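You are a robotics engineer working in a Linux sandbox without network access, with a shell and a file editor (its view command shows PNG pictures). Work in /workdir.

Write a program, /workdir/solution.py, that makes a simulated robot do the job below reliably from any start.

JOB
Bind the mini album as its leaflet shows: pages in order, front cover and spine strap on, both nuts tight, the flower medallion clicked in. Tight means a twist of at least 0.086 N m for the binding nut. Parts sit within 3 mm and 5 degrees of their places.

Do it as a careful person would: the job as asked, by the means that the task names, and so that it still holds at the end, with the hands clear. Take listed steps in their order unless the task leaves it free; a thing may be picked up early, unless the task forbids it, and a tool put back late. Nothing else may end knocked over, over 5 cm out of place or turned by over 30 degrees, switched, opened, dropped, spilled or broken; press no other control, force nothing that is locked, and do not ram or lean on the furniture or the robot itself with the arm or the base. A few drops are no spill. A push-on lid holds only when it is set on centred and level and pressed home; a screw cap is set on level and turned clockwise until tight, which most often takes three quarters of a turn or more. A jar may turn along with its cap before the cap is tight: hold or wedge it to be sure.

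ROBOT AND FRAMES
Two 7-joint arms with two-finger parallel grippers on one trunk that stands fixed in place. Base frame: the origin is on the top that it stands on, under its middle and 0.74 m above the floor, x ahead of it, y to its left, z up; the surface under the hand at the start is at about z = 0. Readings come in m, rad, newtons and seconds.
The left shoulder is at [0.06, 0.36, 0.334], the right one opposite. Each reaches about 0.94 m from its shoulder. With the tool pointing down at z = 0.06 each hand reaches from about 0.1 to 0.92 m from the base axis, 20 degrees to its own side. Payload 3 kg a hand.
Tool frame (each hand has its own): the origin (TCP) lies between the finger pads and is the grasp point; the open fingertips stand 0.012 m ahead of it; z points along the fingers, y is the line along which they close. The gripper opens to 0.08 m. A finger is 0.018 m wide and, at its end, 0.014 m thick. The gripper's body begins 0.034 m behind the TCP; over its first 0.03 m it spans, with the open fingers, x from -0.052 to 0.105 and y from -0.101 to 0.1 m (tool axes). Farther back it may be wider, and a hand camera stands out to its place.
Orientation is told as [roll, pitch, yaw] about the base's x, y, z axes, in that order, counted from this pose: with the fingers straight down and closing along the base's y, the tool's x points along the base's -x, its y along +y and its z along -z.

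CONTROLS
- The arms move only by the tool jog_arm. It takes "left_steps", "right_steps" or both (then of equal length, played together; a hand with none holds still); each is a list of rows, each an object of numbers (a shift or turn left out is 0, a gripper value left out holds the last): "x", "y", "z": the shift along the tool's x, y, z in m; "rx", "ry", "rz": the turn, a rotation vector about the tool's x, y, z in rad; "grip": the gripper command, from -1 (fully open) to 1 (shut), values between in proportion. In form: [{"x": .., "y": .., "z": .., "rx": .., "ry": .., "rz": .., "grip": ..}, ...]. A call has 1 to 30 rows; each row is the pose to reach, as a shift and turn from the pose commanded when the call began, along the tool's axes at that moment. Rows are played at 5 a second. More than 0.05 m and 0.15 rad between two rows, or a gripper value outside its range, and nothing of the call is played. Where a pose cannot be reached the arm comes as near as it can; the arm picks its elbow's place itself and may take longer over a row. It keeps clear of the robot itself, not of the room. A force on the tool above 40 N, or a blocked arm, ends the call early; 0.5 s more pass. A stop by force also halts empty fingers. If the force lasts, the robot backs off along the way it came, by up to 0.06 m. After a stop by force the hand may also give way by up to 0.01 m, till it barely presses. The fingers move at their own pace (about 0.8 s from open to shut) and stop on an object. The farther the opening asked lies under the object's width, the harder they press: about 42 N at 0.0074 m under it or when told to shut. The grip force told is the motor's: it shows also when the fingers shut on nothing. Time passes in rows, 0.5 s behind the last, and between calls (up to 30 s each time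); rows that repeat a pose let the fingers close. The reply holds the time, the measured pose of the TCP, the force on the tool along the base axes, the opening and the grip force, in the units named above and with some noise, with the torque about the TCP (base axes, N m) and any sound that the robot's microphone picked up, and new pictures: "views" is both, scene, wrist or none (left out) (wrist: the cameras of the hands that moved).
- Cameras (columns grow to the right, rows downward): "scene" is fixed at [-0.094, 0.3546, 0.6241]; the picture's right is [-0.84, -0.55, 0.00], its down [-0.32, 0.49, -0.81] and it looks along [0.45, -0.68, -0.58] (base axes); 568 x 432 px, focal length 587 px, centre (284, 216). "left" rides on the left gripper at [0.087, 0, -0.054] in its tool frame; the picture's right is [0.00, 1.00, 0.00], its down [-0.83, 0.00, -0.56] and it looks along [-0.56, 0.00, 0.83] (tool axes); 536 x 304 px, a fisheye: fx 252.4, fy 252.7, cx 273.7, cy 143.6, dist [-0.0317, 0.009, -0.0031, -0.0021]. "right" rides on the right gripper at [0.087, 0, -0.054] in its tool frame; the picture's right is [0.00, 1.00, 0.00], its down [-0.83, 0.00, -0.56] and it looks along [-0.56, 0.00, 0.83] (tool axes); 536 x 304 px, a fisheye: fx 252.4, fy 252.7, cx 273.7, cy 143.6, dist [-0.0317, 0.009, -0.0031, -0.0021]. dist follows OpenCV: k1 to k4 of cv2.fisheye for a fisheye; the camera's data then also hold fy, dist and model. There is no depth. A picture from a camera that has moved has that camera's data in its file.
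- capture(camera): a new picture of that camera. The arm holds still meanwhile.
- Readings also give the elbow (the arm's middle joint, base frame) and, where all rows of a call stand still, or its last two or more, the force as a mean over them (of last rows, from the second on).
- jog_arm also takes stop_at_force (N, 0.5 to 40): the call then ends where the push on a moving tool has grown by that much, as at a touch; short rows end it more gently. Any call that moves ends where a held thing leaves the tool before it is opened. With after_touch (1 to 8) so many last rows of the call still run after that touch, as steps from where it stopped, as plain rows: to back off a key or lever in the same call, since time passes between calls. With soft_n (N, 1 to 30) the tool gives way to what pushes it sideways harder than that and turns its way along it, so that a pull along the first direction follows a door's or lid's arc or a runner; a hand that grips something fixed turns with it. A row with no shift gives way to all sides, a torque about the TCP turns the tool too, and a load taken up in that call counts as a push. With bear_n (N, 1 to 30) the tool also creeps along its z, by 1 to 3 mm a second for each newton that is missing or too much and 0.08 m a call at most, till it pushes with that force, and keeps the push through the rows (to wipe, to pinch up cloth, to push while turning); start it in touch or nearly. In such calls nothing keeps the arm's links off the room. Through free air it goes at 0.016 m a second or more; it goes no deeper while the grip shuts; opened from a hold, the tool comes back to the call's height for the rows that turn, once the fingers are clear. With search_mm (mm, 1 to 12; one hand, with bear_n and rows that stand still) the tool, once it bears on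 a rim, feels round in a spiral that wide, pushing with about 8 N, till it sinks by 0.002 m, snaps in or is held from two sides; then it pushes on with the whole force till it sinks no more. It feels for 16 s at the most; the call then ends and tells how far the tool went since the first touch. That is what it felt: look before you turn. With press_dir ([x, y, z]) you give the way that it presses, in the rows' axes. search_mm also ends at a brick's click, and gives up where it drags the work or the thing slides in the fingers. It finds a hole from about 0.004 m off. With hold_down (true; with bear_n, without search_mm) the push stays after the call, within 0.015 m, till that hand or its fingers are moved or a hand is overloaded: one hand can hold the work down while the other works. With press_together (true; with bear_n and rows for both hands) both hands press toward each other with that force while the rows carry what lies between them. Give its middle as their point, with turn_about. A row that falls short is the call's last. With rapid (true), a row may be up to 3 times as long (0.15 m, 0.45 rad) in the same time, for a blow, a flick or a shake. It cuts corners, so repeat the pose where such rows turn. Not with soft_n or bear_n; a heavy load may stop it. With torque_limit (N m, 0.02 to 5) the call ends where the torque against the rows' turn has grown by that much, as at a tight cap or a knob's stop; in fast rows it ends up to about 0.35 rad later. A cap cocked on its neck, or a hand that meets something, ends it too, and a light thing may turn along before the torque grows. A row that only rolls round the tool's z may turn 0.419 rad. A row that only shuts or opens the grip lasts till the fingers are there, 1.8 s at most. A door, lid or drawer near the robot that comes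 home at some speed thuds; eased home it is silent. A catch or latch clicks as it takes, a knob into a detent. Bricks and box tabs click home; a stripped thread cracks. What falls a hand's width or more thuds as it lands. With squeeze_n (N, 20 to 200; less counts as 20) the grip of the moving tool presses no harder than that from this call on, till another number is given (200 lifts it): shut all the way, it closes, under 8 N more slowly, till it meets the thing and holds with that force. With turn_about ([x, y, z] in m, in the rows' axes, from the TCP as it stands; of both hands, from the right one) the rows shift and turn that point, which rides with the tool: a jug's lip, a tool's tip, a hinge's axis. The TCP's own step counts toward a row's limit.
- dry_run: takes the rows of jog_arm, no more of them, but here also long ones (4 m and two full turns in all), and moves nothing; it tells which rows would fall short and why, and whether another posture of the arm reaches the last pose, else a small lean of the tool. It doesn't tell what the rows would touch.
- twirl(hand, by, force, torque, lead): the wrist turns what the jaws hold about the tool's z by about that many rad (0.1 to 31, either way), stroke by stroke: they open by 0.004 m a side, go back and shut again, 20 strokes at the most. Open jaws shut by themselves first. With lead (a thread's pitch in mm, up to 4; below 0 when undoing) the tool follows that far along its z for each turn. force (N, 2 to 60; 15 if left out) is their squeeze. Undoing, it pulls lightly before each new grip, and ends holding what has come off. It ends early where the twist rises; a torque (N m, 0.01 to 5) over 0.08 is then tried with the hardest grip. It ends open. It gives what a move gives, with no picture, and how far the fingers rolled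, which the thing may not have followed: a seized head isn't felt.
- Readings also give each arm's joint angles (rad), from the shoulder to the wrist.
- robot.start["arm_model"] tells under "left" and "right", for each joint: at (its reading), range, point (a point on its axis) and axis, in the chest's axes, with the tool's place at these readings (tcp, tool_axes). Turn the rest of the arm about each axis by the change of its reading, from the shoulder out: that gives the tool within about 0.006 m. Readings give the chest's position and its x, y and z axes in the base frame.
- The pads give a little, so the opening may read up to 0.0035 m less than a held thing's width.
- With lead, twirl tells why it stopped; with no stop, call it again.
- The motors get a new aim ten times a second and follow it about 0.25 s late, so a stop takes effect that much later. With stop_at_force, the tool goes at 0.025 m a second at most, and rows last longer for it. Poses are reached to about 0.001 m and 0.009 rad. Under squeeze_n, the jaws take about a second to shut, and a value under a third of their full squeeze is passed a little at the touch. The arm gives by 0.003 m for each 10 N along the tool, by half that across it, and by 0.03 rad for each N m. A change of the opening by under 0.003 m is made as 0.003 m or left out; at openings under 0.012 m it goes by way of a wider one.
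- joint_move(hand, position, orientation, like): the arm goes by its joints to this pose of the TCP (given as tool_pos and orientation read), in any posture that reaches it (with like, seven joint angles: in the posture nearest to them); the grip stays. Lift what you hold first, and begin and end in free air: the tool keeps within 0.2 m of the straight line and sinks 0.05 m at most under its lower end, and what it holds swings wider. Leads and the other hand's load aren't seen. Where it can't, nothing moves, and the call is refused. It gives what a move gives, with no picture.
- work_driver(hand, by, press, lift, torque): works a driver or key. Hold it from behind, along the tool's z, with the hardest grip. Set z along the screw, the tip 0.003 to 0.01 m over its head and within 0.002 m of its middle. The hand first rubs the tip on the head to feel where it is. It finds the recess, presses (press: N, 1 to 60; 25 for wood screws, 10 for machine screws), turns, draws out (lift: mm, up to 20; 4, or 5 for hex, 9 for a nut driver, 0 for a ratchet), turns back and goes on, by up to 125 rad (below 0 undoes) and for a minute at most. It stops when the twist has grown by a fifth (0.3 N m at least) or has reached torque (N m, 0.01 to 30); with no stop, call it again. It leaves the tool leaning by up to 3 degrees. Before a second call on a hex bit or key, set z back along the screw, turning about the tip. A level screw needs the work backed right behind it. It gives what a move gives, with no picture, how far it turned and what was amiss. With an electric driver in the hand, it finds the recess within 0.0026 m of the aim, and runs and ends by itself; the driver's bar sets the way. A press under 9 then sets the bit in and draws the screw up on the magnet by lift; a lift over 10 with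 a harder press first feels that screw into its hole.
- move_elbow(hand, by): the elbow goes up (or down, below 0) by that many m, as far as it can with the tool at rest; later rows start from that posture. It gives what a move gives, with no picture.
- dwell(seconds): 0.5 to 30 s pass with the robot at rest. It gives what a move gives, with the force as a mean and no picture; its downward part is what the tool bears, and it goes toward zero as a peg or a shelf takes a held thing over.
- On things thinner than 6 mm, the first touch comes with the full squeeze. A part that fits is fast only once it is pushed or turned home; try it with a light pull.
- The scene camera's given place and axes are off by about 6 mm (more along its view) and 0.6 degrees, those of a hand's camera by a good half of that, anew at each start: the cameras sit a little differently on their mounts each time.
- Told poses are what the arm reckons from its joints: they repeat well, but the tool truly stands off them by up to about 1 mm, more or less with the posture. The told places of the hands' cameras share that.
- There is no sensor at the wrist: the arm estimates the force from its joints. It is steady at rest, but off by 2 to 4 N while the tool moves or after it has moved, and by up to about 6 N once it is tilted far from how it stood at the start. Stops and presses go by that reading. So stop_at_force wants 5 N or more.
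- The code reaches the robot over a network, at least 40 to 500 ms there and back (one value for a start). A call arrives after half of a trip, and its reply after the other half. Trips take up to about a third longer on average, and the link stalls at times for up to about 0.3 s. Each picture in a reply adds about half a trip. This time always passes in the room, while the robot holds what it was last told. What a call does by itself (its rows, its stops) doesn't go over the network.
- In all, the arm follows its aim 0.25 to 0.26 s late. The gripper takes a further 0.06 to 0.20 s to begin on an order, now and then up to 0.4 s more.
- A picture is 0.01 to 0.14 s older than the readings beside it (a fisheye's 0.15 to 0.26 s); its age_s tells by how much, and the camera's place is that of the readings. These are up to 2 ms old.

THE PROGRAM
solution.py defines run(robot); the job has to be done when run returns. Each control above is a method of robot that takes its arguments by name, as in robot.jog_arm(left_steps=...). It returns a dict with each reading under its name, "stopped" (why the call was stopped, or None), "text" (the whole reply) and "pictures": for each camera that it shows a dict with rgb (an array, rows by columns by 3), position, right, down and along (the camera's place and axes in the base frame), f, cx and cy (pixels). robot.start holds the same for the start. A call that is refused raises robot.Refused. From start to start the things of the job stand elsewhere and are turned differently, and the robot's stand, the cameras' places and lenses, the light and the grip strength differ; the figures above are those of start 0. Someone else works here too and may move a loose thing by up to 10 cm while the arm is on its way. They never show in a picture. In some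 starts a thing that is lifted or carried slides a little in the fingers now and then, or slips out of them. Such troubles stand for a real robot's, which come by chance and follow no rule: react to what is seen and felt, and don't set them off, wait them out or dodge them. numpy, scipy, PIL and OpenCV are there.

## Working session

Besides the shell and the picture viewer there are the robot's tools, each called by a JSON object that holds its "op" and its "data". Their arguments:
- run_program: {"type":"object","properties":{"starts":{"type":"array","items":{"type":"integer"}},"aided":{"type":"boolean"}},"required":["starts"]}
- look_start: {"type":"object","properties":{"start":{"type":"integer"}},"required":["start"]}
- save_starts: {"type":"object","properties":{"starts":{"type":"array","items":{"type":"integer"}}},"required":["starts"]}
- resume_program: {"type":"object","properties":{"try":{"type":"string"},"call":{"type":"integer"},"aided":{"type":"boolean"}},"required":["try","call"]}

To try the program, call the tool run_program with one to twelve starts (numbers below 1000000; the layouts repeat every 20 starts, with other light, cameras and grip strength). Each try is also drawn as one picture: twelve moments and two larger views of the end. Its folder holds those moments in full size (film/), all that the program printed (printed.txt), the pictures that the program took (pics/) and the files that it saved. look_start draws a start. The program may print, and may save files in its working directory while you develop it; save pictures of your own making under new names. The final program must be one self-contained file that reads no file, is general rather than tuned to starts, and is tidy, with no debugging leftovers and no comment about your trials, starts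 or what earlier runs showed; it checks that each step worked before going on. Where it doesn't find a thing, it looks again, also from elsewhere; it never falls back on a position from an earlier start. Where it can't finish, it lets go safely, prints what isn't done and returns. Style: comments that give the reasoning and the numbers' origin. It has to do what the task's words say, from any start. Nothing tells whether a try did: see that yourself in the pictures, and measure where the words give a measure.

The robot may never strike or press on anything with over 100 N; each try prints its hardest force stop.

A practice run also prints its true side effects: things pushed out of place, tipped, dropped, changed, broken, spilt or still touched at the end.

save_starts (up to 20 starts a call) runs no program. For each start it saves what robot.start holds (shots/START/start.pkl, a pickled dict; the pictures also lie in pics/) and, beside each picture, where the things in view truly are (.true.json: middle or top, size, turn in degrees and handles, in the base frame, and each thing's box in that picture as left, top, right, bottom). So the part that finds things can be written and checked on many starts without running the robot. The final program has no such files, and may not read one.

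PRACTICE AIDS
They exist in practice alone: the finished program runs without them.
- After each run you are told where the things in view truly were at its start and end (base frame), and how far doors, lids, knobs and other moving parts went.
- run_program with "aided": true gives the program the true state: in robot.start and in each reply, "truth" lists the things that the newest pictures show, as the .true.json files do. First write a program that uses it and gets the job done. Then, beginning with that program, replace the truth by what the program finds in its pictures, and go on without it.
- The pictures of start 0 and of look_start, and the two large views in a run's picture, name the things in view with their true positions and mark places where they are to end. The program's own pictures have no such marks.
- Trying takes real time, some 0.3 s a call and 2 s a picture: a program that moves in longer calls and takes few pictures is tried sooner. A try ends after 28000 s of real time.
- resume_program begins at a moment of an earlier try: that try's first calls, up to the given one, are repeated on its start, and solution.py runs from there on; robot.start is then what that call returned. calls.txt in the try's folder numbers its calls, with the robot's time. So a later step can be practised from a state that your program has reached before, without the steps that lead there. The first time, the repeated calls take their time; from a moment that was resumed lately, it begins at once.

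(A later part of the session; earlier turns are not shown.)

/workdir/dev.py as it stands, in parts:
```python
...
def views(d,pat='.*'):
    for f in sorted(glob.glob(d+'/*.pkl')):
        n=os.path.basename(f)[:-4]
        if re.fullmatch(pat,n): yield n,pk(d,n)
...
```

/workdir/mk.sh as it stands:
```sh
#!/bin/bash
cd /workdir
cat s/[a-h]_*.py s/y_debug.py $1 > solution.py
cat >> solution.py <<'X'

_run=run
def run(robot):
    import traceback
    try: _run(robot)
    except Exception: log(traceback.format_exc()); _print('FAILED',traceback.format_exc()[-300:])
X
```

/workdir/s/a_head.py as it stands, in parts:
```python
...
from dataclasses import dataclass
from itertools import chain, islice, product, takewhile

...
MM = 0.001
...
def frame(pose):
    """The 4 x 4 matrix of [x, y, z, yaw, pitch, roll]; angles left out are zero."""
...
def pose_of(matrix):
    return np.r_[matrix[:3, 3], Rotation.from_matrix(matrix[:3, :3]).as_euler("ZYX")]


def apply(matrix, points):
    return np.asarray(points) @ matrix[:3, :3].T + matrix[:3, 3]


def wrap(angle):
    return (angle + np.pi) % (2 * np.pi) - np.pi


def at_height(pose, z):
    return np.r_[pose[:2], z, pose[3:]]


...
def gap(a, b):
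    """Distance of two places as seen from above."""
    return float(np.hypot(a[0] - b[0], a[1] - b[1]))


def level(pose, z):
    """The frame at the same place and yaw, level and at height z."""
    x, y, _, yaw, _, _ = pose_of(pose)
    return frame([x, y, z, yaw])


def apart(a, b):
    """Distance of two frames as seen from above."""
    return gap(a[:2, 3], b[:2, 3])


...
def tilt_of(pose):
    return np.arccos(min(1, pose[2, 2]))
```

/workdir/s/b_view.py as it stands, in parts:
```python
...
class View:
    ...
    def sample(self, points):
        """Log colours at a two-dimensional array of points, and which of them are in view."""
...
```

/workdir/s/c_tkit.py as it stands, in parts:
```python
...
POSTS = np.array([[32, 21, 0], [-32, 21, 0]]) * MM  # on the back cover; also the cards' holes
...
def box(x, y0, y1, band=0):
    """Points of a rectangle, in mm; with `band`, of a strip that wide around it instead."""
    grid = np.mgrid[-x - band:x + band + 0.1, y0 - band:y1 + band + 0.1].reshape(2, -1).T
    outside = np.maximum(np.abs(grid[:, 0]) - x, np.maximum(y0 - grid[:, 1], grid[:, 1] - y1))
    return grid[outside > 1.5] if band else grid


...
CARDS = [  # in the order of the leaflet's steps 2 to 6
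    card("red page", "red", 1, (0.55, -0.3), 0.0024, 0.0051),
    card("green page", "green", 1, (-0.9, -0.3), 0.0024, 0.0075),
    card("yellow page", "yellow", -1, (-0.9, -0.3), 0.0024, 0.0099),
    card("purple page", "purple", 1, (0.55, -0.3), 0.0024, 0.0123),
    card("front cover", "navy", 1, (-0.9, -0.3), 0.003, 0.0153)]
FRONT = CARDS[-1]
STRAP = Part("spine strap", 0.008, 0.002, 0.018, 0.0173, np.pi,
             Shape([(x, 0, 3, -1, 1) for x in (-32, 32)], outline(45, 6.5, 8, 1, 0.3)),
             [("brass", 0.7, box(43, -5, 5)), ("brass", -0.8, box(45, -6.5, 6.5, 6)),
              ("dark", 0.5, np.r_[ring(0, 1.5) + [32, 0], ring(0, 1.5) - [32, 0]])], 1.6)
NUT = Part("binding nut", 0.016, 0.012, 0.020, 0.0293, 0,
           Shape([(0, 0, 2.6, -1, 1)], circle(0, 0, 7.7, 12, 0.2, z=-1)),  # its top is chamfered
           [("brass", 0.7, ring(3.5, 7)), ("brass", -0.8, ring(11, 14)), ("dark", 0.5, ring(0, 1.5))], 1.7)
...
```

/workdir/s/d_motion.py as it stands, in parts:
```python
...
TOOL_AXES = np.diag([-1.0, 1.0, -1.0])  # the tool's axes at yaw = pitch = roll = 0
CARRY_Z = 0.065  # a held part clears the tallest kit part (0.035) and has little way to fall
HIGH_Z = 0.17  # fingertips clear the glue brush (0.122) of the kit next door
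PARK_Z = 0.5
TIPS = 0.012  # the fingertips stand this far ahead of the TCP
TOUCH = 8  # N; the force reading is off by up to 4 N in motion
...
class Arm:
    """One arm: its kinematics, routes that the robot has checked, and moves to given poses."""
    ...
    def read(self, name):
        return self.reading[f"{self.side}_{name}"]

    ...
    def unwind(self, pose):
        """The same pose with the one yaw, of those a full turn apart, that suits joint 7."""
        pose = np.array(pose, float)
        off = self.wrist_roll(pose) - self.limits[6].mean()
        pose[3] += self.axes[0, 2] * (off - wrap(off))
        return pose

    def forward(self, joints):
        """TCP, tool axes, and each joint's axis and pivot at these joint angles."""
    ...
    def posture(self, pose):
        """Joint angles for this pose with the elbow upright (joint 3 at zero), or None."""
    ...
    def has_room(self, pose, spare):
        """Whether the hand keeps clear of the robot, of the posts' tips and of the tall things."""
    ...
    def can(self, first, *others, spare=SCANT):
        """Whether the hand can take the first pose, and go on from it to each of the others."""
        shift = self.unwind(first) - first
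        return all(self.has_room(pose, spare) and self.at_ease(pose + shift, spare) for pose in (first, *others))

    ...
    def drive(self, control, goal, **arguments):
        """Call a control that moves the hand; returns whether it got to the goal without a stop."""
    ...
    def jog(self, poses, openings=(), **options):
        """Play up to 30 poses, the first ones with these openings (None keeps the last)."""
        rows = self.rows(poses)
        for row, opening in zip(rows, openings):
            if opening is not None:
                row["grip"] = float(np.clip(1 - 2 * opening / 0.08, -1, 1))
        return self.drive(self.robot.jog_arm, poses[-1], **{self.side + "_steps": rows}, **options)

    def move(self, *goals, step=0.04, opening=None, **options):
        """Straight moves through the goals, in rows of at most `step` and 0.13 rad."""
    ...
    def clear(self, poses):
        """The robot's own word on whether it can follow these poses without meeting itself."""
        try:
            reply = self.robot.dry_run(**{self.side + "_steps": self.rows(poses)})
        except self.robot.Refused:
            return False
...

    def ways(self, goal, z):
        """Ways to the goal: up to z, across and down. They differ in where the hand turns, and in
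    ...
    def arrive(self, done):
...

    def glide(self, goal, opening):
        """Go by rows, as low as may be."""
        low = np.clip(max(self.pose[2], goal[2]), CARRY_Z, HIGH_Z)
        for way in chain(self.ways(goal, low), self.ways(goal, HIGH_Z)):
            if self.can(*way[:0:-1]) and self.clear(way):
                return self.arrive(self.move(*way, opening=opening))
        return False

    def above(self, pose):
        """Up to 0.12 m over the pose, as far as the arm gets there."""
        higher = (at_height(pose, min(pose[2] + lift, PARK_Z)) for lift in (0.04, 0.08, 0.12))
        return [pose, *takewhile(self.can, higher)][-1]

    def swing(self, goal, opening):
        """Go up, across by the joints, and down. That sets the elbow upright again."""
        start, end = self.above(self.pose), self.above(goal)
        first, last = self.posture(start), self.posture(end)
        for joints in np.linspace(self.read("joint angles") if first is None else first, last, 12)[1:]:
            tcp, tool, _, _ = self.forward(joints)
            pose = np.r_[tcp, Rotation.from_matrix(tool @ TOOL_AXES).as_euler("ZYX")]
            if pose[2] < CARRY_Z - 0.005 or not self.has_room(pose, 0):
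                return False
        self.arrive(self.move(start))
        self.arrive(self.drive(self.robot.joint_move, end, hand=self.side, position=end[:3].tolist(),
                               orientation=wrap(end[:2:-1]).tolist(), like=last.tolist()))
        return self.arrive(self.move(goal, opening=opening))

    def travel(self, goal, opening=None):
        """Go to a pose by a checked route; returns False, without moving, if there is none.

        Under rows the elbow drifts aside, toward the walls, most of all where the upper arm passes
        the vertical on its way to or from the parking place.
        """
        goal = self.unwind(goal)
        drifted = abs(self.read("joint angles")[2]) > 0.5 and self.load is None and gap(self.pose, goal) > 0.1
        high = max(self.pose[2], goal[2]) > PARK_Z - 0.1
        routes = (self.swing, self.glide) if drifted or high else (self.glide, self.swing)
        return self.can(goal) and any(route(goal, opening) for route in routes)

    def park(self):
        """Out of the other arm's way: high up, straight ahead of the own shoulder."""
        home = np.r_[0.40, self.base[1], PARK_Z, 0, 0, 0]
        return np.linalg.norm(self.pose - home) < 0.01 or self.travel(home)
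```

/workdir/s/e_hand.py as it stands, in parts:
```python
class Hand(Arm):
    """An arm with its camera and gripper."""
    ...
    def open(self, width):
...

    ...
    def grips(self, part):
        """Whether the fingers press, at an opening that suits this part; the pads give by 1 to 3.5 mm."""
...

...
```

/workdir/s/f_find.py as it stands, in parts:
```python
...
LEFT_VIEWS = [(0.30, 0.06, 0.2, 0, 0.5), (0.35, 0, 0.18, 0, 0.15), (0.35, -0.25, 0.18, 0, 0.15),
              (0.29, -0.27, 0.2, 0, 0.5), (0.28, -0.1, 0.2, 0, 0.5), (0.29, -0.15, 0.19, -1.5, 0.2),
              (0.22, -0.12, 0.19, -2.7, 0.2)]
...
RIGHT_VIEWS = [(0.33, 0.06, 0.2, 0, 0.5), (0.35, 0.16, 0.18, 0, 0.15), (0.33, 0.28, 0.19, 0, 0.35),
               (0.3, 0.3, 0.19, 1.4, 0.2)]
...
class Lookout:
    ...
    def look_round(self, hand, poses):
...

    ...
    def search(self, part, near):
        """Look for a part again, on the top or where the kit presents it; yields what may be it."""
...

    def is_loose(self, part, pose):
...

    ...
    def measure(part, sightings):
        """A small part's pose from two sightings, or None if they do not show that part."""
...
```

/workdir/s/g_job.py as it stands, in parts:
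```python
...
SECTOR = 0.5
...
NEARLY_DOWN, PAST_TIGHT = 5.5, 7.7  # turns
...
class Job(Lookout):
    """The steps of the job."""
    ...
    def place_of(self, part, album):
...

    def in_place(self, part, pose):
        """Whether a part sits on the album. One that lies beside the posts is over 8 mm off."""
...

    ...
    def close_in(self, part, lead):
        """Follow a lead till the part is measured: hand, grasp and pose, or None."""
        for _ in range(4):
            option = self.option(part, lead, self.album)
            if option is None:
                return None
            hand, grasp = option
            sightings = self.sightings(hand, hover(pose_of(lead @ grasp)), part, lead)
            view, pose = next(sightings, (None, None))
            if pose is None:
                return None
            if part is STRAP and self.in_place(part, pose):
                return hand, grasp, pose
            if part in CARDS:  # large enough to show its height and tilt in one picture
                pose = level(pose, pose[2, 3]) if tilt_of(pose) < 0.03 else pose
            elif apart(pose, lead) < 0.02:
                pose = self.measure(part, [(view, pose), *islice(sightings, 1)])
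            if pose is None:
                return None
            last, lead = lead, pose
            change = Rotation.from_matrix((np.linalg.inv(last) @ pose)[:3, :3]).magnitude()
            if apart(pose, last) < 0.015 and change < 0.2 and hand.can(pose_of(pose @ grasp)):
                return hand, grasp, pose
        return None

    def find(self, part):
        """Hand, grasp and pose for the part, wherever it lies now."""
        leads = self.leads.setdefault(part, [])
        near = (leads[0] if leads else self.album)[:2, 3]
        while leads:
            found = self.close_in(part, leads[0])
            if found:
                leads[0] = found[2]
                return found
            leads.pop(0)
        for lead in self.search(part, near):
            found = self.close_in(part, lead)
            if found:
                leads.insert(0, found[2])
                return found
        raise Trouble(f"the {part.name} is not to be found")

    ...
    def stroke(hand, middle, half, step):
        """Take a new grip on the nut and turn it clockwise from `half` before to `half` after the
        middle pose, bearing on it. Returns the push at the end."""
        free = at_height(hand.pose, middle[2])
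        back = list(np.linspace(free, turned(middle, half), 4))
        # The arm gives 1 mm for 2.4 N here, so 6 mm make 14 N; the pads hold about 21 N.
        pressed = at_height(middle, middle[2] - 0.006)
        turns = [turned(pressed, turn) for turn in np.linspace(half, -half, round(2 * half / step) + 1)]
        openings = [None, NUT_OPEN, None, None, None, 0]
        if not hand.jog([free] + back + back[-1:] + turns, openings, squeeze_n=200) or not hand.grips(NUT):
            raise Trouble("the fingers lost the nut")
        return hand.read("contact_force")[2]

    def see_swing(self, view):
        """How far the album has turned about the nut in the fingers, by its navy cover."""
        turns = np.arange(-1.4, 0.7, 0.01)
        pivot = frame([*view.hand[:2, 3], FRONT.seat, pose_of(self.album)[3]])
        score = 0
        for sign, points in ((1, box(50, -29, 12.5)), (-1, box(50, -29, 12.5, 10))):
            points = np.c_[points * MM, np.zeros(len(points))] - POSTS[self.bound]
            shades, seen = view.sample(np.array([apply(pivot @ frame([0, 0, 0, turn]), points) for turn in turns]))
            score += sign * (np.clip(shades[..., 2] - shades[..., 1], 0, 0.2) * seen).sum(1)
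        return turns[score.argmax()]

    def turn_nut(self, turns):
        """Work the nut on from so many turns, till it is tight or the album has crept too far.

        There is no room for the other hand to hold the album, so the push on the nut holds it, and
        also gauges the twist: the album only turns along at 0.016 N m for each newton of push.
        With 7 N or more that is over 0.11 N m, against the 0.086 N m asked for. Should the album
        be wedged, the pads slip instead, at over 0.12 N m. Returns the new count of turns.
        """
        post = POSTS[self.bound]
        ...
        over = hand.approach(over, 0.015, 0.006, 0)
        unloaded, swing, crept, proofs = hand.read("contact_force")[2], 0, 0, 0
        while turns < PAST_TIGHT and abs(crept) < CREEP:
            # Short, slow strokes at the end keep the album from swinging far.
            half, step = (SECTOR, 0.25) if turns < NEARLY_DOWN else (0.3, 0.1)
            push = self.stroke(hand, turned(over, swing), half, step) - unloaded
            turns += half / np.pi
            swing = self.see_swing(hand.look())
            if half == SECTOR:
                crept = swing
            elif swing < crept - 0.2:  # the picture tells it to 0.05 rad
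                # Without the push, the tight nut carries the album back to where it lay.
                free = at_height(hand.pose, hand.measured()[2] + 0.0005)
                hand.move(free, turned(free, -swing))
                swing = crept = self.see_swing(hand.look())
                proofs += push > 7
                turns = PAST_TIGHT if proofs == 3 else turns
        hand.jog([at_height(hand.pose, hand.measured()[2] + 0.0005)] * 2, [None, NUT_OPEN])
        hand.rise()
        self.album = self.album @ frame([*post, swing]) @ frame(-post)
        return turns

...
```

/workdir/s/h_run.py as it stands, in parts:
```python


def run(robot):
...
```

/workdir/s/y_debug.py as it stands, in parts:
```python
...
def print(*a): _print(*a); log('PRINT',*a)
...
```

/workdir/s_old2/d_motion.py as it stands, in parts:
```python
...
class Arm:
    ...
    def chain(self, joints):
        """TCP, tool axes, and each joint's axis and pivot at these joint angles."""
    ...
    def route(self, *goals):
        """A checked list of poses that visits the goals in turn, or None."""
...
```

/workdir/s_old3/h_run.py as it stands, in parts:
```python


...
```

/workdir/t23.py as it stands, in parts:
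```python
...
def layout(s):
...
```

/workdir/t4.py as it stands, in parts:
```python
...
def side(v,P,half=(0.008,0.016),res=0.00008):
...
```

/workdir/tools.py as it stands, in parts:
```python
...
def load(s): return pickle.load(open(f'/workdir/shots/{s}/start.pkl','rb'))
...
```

View /tmp/m.png

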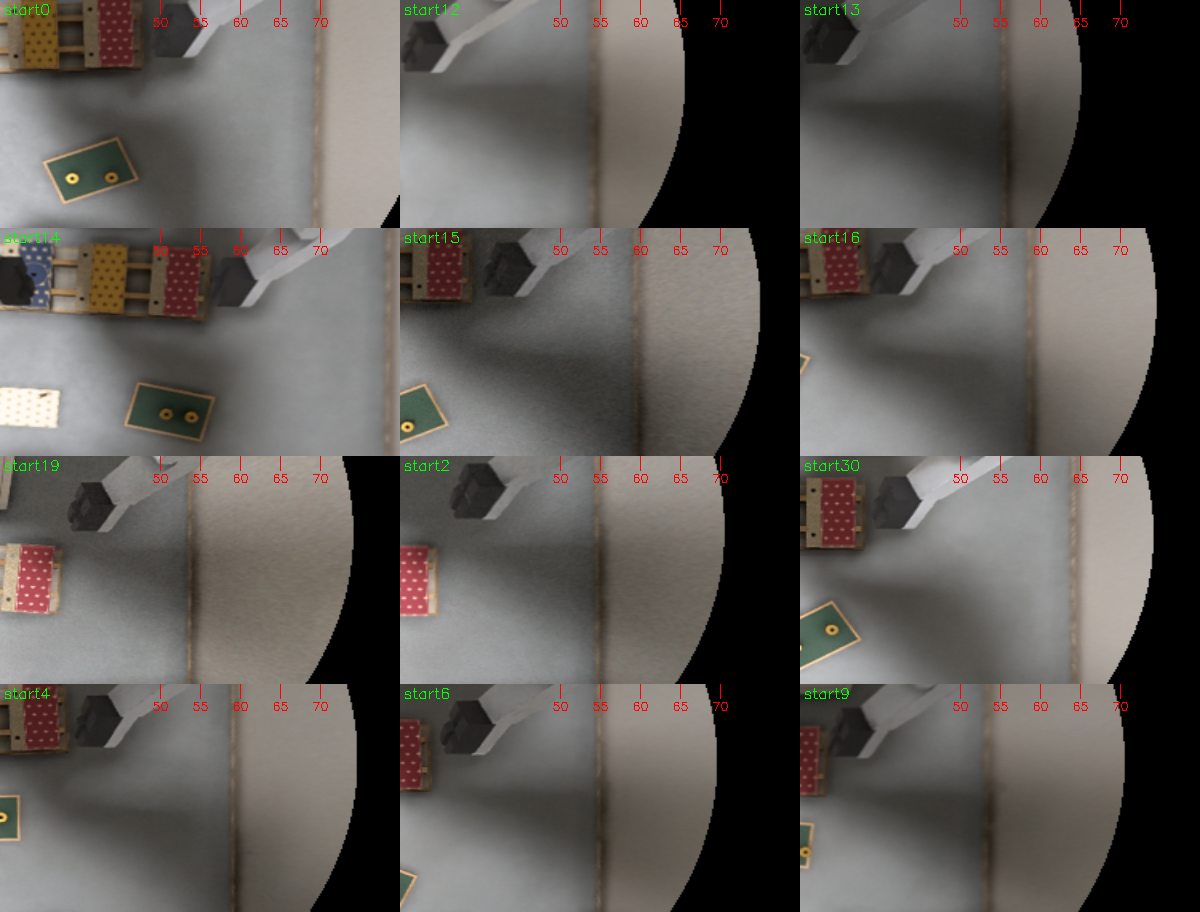

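```bash
cd /workdir && cp -r s s_old4 && python - <<'EOF'
import re
p='s/d_motion.py'; t=open(p).read()
a=t.index('    def glide(self, goal, opening):'); b=t.index('    def park(self):')
t=t[:a]+'''    def glide(self, goal, opening):
        """Go by rows, as low as may be."""
        for way in self.ways(goal, np.clip(max(self.pose[2], goal[2]), CARRY_Z, HIGH_Z)):
            if self.can(*way[:0:-1]) and self.clear(way):
                return self.arrive(self.move(*way, opening=opening))
        return False

    def sweeps_clear(self, first, last):
        """Whether the arm has room all the way from one set of joint angles to another."""
        limit = min(ELBOW_Y, self.forward(first)[3][3, 1])
        for joints in np.linspace(first, last, 12)[1:]:
            tcp, tool, _, pivots = self.forward(joints)
            pose = np.r_[tcp, Rotation.from_matrix(tool @ TOOL_AXES).as_euler("ZYX")]
            if pose[2] < CARRY_Z - 0.005 or pivots[3, 1] < limit or not self.has_room(pose, 0):
                return False
        return True

    def swing(self, goal, opening):
        """Go by the joints, with the elbow upright; by way of higher poses if need be."""
        for lifts in sorted(product((0, 0.05, 0.11), repeat=2), key=sum):
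            way = [at_height(pose, pose[2] + lift) for pose, lift in zip((self.pose, goal), lifts) if lift] + [goal]
            if not self.can(*way[::-1]):
                continue
            postures = [np.array(self.read("joint angles")), *map(self.posture, way)]
            if all(map(self.sweeps_clear, postures, postures[1:])):
                for pose, joints in zip(way, postures[1:]):
                    self.arrive(self.drive(self.robot.joint_move, pose, hand=self.side, position=pose[:3].tolist(),
                                           orientation=wrap(pose[:2:-1]).tolist(), like=joints.tolist()))
                return self.arrive(self.move(goal, opening=opening))
        return False

    def travel(self, goal, opening=None):
        """Go to a pose by a checked route; returns False, without moving, if there is none.

        Under rows joint 3 drifts wherever the upper arm passes the vertical. That does no harm
        while the hand stays low, but when it then rises the elbow goes out toward the wall.
        """
        goal = self.unwind(goal)
        drifted = abs(self.read("joint angles")[2]) > 0.5 and self.load is None and gap(self.pose, goal) > 0.1
        high = max(self.pose[2], goal[2]) > 2 * CARRY_Z
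        routes = (self.swing, self.glide) if drifted or high else (self.glide, self.swing)
        return self.can(goal) and any(route(goal, opening) for route in routes)

'''+t[b:]
t=t.replace("PARK_Z = 0.5\n","ELBOW_Y = -0.42  # a wall may stand at y = -0.535, and the elbow's casing is up to 0.095 thick\n")
t=t.replace("self.base[1], PARK_Z, 0, 0, 0]","self.base[1], 0.5, 0, 0, 0]")
open(p,'w').write(t)
p='s/a_head.py'; t=open(p).read(); t=t.replace("product, takewhile","product"); open(p,'w').write(t)

p='s/g_job.py'; t=open(p).read()
old=t[t.index("            if part is STRAP and self.in_place(part, pose):\n"):t.index("            if pose is None:\n                return None\n            last, lead")]
new='''            if part in CARDS:  # large enough to show its height and tilt in one picture
                pose = level(pose, pose[2, 3]) if tilt_of(pose) < 0.03 else pose
            elif apart(pose, lead) < 0.02:
                both = [(view, pose), *islice(sightings, 1)]
                # On the album's spine the strap's ends show poorly, so either picture will do.
                placed = [pose for _, pose in both if part is STRAP and self.in_place(part, pose)]
                if placed:
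                    return hand, grasp, placed[0]
                pose = self.measure(part, both)
'''
t=t.replace(old,new)
t=t.replace('''        for lead in self.search(part, near):
''','''        for lead in chain([self.place_of(part, self.album)], self.search(part, near)):
''')
old=t[t.index("    def see_swing(self, view):"):t.index("    def turn_nut(self, turns):")]
new='''    def see_swing(self, view):
        """How far the album has turned about the nut in the fingers, by its cover's colours."""
        turns = np.arange(-1.4, 0.7, 0.01)
        pivots = [frame([*view.hand[:2, 3], FRONT.seat, pose_of(self.album)[3] + turn]) for turn in turns]

        def blueness(points):
            points = np.c_[points, np.zeros(len(points))] - POSTS[self.bound]
            shades, seen = view.sample(np.array([apply(pivot, points) for pivot in pivots]))
            return (shades[..., 2] - shades[..., 0]) * seen

        # The fingers may hide much of the navy field, and its gold crosses repeat; both count.
        field, margin = (np.clip(blueness(box(50, -29, 12.5, band) * MM) - 0.1, 0, 0.2).sum(1) for band in (0, 10))
        crosses = FRONT.shape.spots[:, :2]
        ground = np.min([blueness(crosses + step) for step in 5 * MM * np.r_[np.eye(2), -np.eye(2)]], axis=0)
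        return turns[np.argmax(field - margin + 12 * np.clip(ground - blueness(crosses), 0, 0.3).sum(1))]

'''
t=t.replace(old,new)
t=t.replace('''            if half == SECTOR:
                crept = swing
            elif swing < crept - 0.2:  # the picture tells it to 0.05 rad
''','''            if swing < crept - 0.2:  # the picture tells it to 0.05 rad
''')
t=t.replace('''                proofs += push > 7
                turns = PAST_TIGHT if proofs == 3 else turns
''','''                proofs += push > 7
                turns = PAST_TIGHT if proofs == 3 else max(turns, NEARLY_DOWN)
            elif half == SECTOR:
                crept = swing
''')
t=t.replace('''        if not hand.jog([free] + back + back[-1:] + turns, openings, squeeze_n=200) or not hand.grips(NUT):
''','''        poses = [free, *back, back[-1], (back[-1] + turns[0]) / 2, *turns]
        if not hand.jog(poses, openings, squeeze_n=200) or not hand.grips(NUT):
''')
open(p,'w').write(t)
EOF
cat t23.py; cat lay.py | head -30
```

```text
from dev import *
import types,time
def layout(s):
    T=truth(s)
    for d in RUNS:
        if int(d.split('start')[-1])%20==s and os.path.exists(d+'/T.json'):
            T=T+[t for l in json.load(open(d+'/T.json')).values() for t in l]
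    def g(n):
        o=[]
        for t in T:
            if t['name']==n and all(gap(t['centre'],q['centre'])>.01 for q in o): o.append(t)
        return o
    f=lambda t,z: frame([*t['centre'][:2],z,np.radians(t['yaw']+90)])
    F=f(g('album front cover')[0],.019)
    P={CARDS[i]:[F@frame([0,k*.088,0])] for i,k in ((0,-2),(1,2),(2,-1),(3,1),(4,0))}
    P[STRAP]=[f(g('spine strap')[0],.018)]; P[NUT]=[f(t,.02) for t in g('binding nut')]; P[MEDALLION]=[f(g('flower medallion')[0],.0236)]
    J=Job(types.SimpleNamespace(start=load(s))); J.leads.update(P); J.album=f(g('album back cover')[0],0)
    J.boards=[p[:3,3] for l in P.values() for p in l]
    for h in J.hands: h.row=P[CARDS[1]][0]
    return J
if __name__=='__main__':
  for s in range(20):
    J=layout(s); o='L%2d'%s; t=time.time()
    def go(hand,pose,*a): raise KeyError(hand.side,np.round(pose,2))
    J.go=go; sl=J.slide
    def slide(goal):
        global o
        try: sl(goal)
        except KeyError as e: o+=' SLIDE %s by %s'%(e.args,np.round(pose_of(goal)-pose_of(J.album),2)[[0,1,3]])
        J.album=goal
    J.slide=slide; J.make_room(); o+=' %.1fs'%(time.time()-t)
    for part in CARDS+[STRAP,NUT,MEDALLION]:
        for i,p in enumerate(J.leads[part]):
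            J.bound=i; r=J.option(part,p,J.album)
            o+=' %s:%s'%(part.name[:3],'----' if r is None else r[0].side[0]+('%.0f/%.2f'%tuple(pose_of(p@r[1])[3:5]*[57.3,1])).replace('/0.00','').replace('/-0.00',''))
    for post in POSTS:
        try: h,p=J.upright(post,J.album,NUT_TURNS); o+=' S:%s%.0f'%(h.side[0],p[3]*57.3)
        except Trouble: o+=' S:----'
    print(o)
from tools import *
for s in range(20):
    T=truth(s); o=f'L{s:2d}'
    def g(n): return [t for t in T if t['name']==n]
    for n,k in (('album back cover','B'),('album front cover','F'),('binding nut','N'),('spine strap','S'),('flower medallion','M')):
        seen=[]
        for t in g(n):
            c=t['centre']
            if any(np.hypot(c[0]-q[0],c[1]-q[1])<.004 for q in seen): continue
            seen.append(c)
            o+=f" {k}({c[0]:.3f},{c[1]:.3f}"+(f",{(t['yaw']+90+180)%360-180:.0f})" if k in 'BFS' else ')')
    print(o)
```

```bash
cd /workdir && cat > mock.py <<'EOF'
"""offline run of the job's logic with perfect motion and sight; checks routes exist"""
from t23 import *
import sys,copy
exec(open('s/h_run.py').read())
STAT={}
def make(s,rng=None,moved=None):
    J=layout(s); W={p:[x.copy() for x in l] for p,l in J.leads.items()}; notes=[]; world=dict(album=J.album.copy(),turns=0)
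    if moved: moved(W,world,J)
    robot=J.robot; robot.Refused=KeyError; robot.jog_arm=robot.joint_move=None
    for h in J.hands: h.reading=copy.deepcopy({k:v for k,v in robot.start.items() if k!='pictures'}); h.reading.update(stopped=None,text='snap'*0); h.worst=0
    def drive(h,control,goal,**a):
        q=h.posture(np.array(goal)); r=h.reading; S=h.side+'_'
        if q is None: notes.append('NOIK%s'%np.round(goal,2)); q=np.array(h.read('joint angles'))
        r[S+'joint angles']=q; r[S+'tool_pos']=np.array(goal[:3]); r[S+'orientation']=wrap(np.array(goal[:2:-1])); h.pose=np.array(goal,float)
        STAT['elbow']=min(STAT.get('elbow',0),h.forward(q)[3][3,1])
        r[S+'contact_force']=[0,0,10*(goal[2]<.03)]
        if a.get('stop_at_force')==32: h.snapped=True
        for row in a.get(S+'steps',[]):
            if 'grip' in row:
                o=(1-row['grip'])*.04; r[S+'opening'],r[S+'finger_force']=o,0
                if o==0:
                    for p,l in W.items():
                        for x in l:
                            if gap(x[:2,3],goal)<.01 and abs(x[2,3]-goal[2])<.016 and (p is not FRONT and p not in CARDS or x[2,3]>.018 or gap(x[:2,3],world['album'][:2,3])>.02): r[S+'opening'],r[S+'finger_force']=p.width-MM,20; h.got=x
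        return True
    for h in J.hands:
        h.drive=lambda c,g,h=h,**a: drive(h,c,g,**a); h.clear=lambda p:True
        h.look=lambda h=h: types.SimpleNamespace(hand=frame(h.pose),place=h.pose[:3])
        h.see_load=lambda v,st=None,h=h: frame(h.pose)@h.held
        def let_go(z,h=h):
            p=h.load; Hand.let_go(h,z); h.got[:]=J.leads[p][0]; world['turns']=0
        h.let_go=let_go
        def travel(goal,opening=None,h=h):
            a=h.pose.copy(); r=Arm.travel(h,goal,opening)
            if not r and h.can(goal): notes.append('noroute %s %s>%s'%(h.side[0],np.round(a[:5],2).tolist(),np.round(goal[:5],2).tolist()))
            return r
        h.travel=travel
        def glide(goal,o,h=h):
            a=h.pose.copy(); r=Arm.glide(h,goal,o)
            if r and max(a[2],goal[2])>.13: notes.append('highglide %s %s>%s'%(h.side[0],np.round(a[:5],2).tolist(),np.round(goal[:5],2).tolist()))
            return r
        h.glide=glide
        def swing(goal,o,h=h):
            a=h.pose.copy(); r=Arm.swing(h,goal,o)
            if r and h.load: notes.append('loadswing %s %s'%(h.side[0],h.load.name))
            return r
        h.swing=swing
    def sight(view,part,lead):
        c=[x for x in W[part] if apart(x,lead)<.15 and J.is_loose(part,x)]
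        return min(c,key=lambda x:apart(x,lead)).copy() if c else None
    J.sight=sight; J.measure=lambda part,s: s[0][1] if len(s)>1 else None
    def see_album(v): J.album=world['album'].copy()
    J.see_album=see_album
    J.scan=lambda views,part,z:[(2,views[0],x.copy()) for x in W[part]]
    def slide(goal):
        sv=J.see_album; first=[1]
        def sa(v):
            if first: first.pop(); sv(v)
        J.see_album=sa
        try: Job.slide(J,goal)
        finally: J.see_album=sv
        D=J.album@np.linalg.inv(world['album']); notes.append('slide %s'%np.round(pose_of(J.album)-pose_of(world['album']),2)[[0,1,3]].tolist())
        for l in W.values():
            for x in l:
                if apart(x,world['album'])<.045: x[:]=D@x
        world['album']=J.album.copy()
    J.slide=slide
    def see_swing(v):
        world['turns']+=1
        if world['turns']>3:
            for x in W[NUT]:
                if gap(x[:2,3],v.place)<.005: x[2,3]=NUT.seat
            return -.35*(world['turns']%2==0)
        return 0
    J.see_swing=see_swing
    def survey():
        rows=[h.row for h in J.hands]
        for h in J.hands: h.row=None
        for h in J.hands: h.park() or notes.append('nopark')
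        n=len(list(J.look_round(J.left,LEFT_VIEWS)))
        for h in J.hands: h.row=rows[0]
        J.viewpoints[J.right]=np.add(RIGHT_VIEWS,[0,J.leads[CARDS[0]][0][1,3],0,0,0])
        m=len(list(J.look_round(J.right,J.viewpoints[J.right])))
        if (n,m)!=(7,4): notes.append('views %d %d'%(n,m))
    J.survey=survey
    return J,notes
def play(s,moved=None):
    global Job,print
    J,notes=make(s,moved=moved); STAT.clear(); t=time.time(); G=run.__globals__
    import builtins
    G['print']=lambda *a: notes.append(' '.join(map(str,a)))
    JJ=Job
    class F:
        slide=JJ.slide
        def __new__(c,r): return J
    G['Job']=F
    try: run(None)
    finally: G['Job']=JJ; G['print']=builtins.print
    if not all(h.pose[2]>.45 for h in J.hands): notes.append('NOT PARKED')
    return 'L%d %.0fs elbow %.3f '%(s,time.time()-t,STAT['elbow'])+' | '.join(notes)
if __name__=='__main__':
    for s in map(int,sys.argv[1:]): print(play(s),flush=True)
EOF
export OMP_NUM_THREADS=1; (python mock.py 0 1 2 3 4 5 6 7 8 9 > /tmp/a.txt 2>&1 &  python mock.py 10 11 12 13 14 15 16 17 18 19 > /tmp/b.txt 2>&1; wait); cat /tmp/a.txt /tmp/b.txt | cut -c1-700
```

```text
L0 2s elbow -0.412 slide [0.02, -0.0, 0.0] | The album is bound.
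L1 1s elbow -0.361 The album is bound.
L2 2s elbow -0.360 The album is bound.
L3 1s elbow -0.361 The album is bound.
L4 1s elbow -0.364 The album is bound.
L5 2s elbow -0.362 The album is bound.
L6 2s elbow -0.360 The album is bound.
L7 2s elbow -0.362 The album is bound.
L8 2s elbow -0.363 The album is bound.
L9 2s elbow -0.360 The album is bound.
L10 2s elbow -0.363 The album is bound.
L11 1s elbow -0.360 The album is bound.
L12 2s elbow -0.360 The album is bound.
L13 2s elbow -0.360 The album is bound.
L14 6s elbow -0.458 slide [0.1, 0.04, 0.0] | loadswing r binding nut | loadswing r binding nut | The album is bound.
L15 1s elbow -0.365 The album is bound.
L16 1s elbow -0.365 The album is bound.
L17 1s elbow -0.364 The album is bound.
L18 1s elbow -0.360 The album is bound.
L19 2s elbow -0.363 loadswing l flower medallion | The album is bound.
```

```bash
cd /workdir && python - <<'EOF'
p='s/d_motion.py'; t=open(p).read()
a=t.index('    def sweeps_clear(self'); b=t.index('    def travel(self')
t=t[:a]+'''    def swing(self, goal, opening):
        """Go by the joints, with the elbow upright; by way of higher poses if need be."""
        now = np.array(self.read("joint angles"))
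        limit = min(ELBOW_Y, *(self.forward(joints)[3][3, 1] for joints in (now, self.posture(goal))))

        def is_free(joints):
            tcp, tool, _, pivots = self.forward(joints)
            pose = np.r_[tcp, Rotation.from_matrix(tool @ TOOL_AXES).as_euler("ZYX")]
            return pose[2] > CARRY_Z - 0.005 and pivots[3, 1] > limit - MM and self.has_room(pose, 0)

        for lifts in sorted(product((0, 0.05, 0.11), repeat=2), key=sum):
            way = [at_height(pose, pose[2] + lift) for pose, lift in zip((self.pose, goal), lifts) if lift] + [goal]
            if not self.can(*way[::-1]):
                continue
            postures = [self.posture(pose) for pose in way]
            if all(map(is_free, chain(*np.linspace([now, *postures[:-1]], postures, 12)[1:]))):
                for pose, joints in zip(way, postures):
                    self.arrive(self.drive(self.robot.joint_move, pose, hand=self.side, position=pose[:3].tolist(),
                                           orientation=wrap(pose[:2:-1]).tolist(), like=joints.tolist()))
                return self.arrive(self.move(goal, opening=opening))
        return False

'''+t[b:]
open(p,'w').write(t)
EOF
export OMP_NUM_THREADS=1; (python mock.py 0 1 2 3 4 5 6 7 8 9 > /tmp/a.txt 2>&1 &  python mock.py 10 11 12 13 14 15 16 17 18 19 > /tmp/b.txt 2>&1; wait); cat /tmp/a.txt /tmp/b.txt | cut -c1-300 | grep -v "[0-9] The album is bound"; ./mk.sh s/z_0.py
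```

```text
L0 2s elbow -0.412 slide [0.02, -0.0, 0.0] | The album is bound.
L14 6s elbow -0.458 slide [0.1, 0.04, 0.0] | loadswing r binding nut | loadswing r binding nut | The album is bound.
L19 2s elbow -0.363 loadswing l flower medallion | The album is bound.
```

{"op": "run_program", "data": {"starts": [14], "aided": true}}

```text
start 14: the program ran to its end; ended at 956 s after 553 calls; force stops 5, the hardest at 440 N; side effects: none; picture: runs/043_start14/film.png
truly, at the start (base frame, m): album back cover middle [0.23, -0.324, 0.012], turned 176.0 degrees; album page middle [0.417, -0.516, 0.017], turned -93.0 degrees; album page middle [0.437, -0.165, 0.017], turned -93.0 degrees; album page middle [0.422, -0.428, 0.017], turned -93.0 degrees; album page middle [0.432, -0.252, 0.017], turned -93.0 degrees; album front cover middle [0.427, -0.34, 0.018], turned -93.0 degrees; spine strap middle [0.244, -0.139, 0.021], turned -63.0 degrees; binding nut middle [0.223, -0.507, 0.014], turned 168.0 degrees; binding nut middle [0.219, -0.536, 0.014], turned 76.0 degrees; flower medallion middle [0.267, -0.183, 0.02], turned -63.0 degrees; brush glue middle [0.445, -0.03, 0.068], turned -90.0 degrees; navy card back middle [0.452, 0.04, 0.019], turned -90.0 degrees; charm leaflet middle [0.634, 0.21, 0.133], turned -90.0 degrees; inked core middle [0.38, -0.03, 0.02], turned -90.0 degrees; picture disc middle [0.38, 0.04, 0.019], turned -90.0 degrees; right layer board middle [0.375, 0.005, 0.022], turned -90.0 degrees
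truly, at the end (base frame, m): album back cover middle [0.328, -0.28, 0.012], turned 176.0 degrees; album page middle [0.328, -0.28, 0.004], turned 176.0 degrees; album page middle [0.328, -0.28, 0.007], turned 176.0 degrees; album page middle [0.328, -0.281, 0.009], turned 176.0 degrees; album page middle [0.328, -0.281, 0.011], turned 177.0 degrees; album front cover middle [0.327, -0.281, 0.014], turned 176.0 degrees; spine strap middle [0.349, -0.282, 0.02], turned 176.0 degrees; binding nut middle [0.154, -0.646, 0.014], turned 169.0 degrees; binding nut middle [0.146, -0.69, 0.014], turned 76.0 degrees; flower medallion middle [0.267, -0.183, 0.02], turned -63.0 degrees
A step did not work out: the fingers missed the spine strap
A step did not work out: the fingers have no room round the binding nut
A step did not work out: the fingers have no room round the binding nut
A step did not work out: the fingers have no room round the binding nut
A step did not work out: the fingers have no room round the binding nut
A step did not work out: the right hand stopped on its way (stopped (right hand): the force on the tool passed its limit at 85 N (the readings are from after the stop); the commanded pose is now the measured one)
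A step did not work out: the fingers have no room round the binding nut
A step did not work out: the fingers have no room round the binding nut
A step did not work out: the right hand stopped on its way (stopped (right hand): the force on the tool passed its limit at 40 N (the readings are from after the stop); the commanded pose is now the measured one)
A step did not work out: the right hand stopped on its way (stopped (right hand): the force on the tool passed its limit at 144 N (the readings are from after the stop); the commanded pose is now the measured one)
A step did not work out: the right hand stopped on its way (stopped (right hand): the force on the tool passed its limit at 440 N (the readings are from after the stop); the commanded pose is now the measured one)
Giving up, as ten attempts have failed. Not done: first nut, second nut, flower medallion
```

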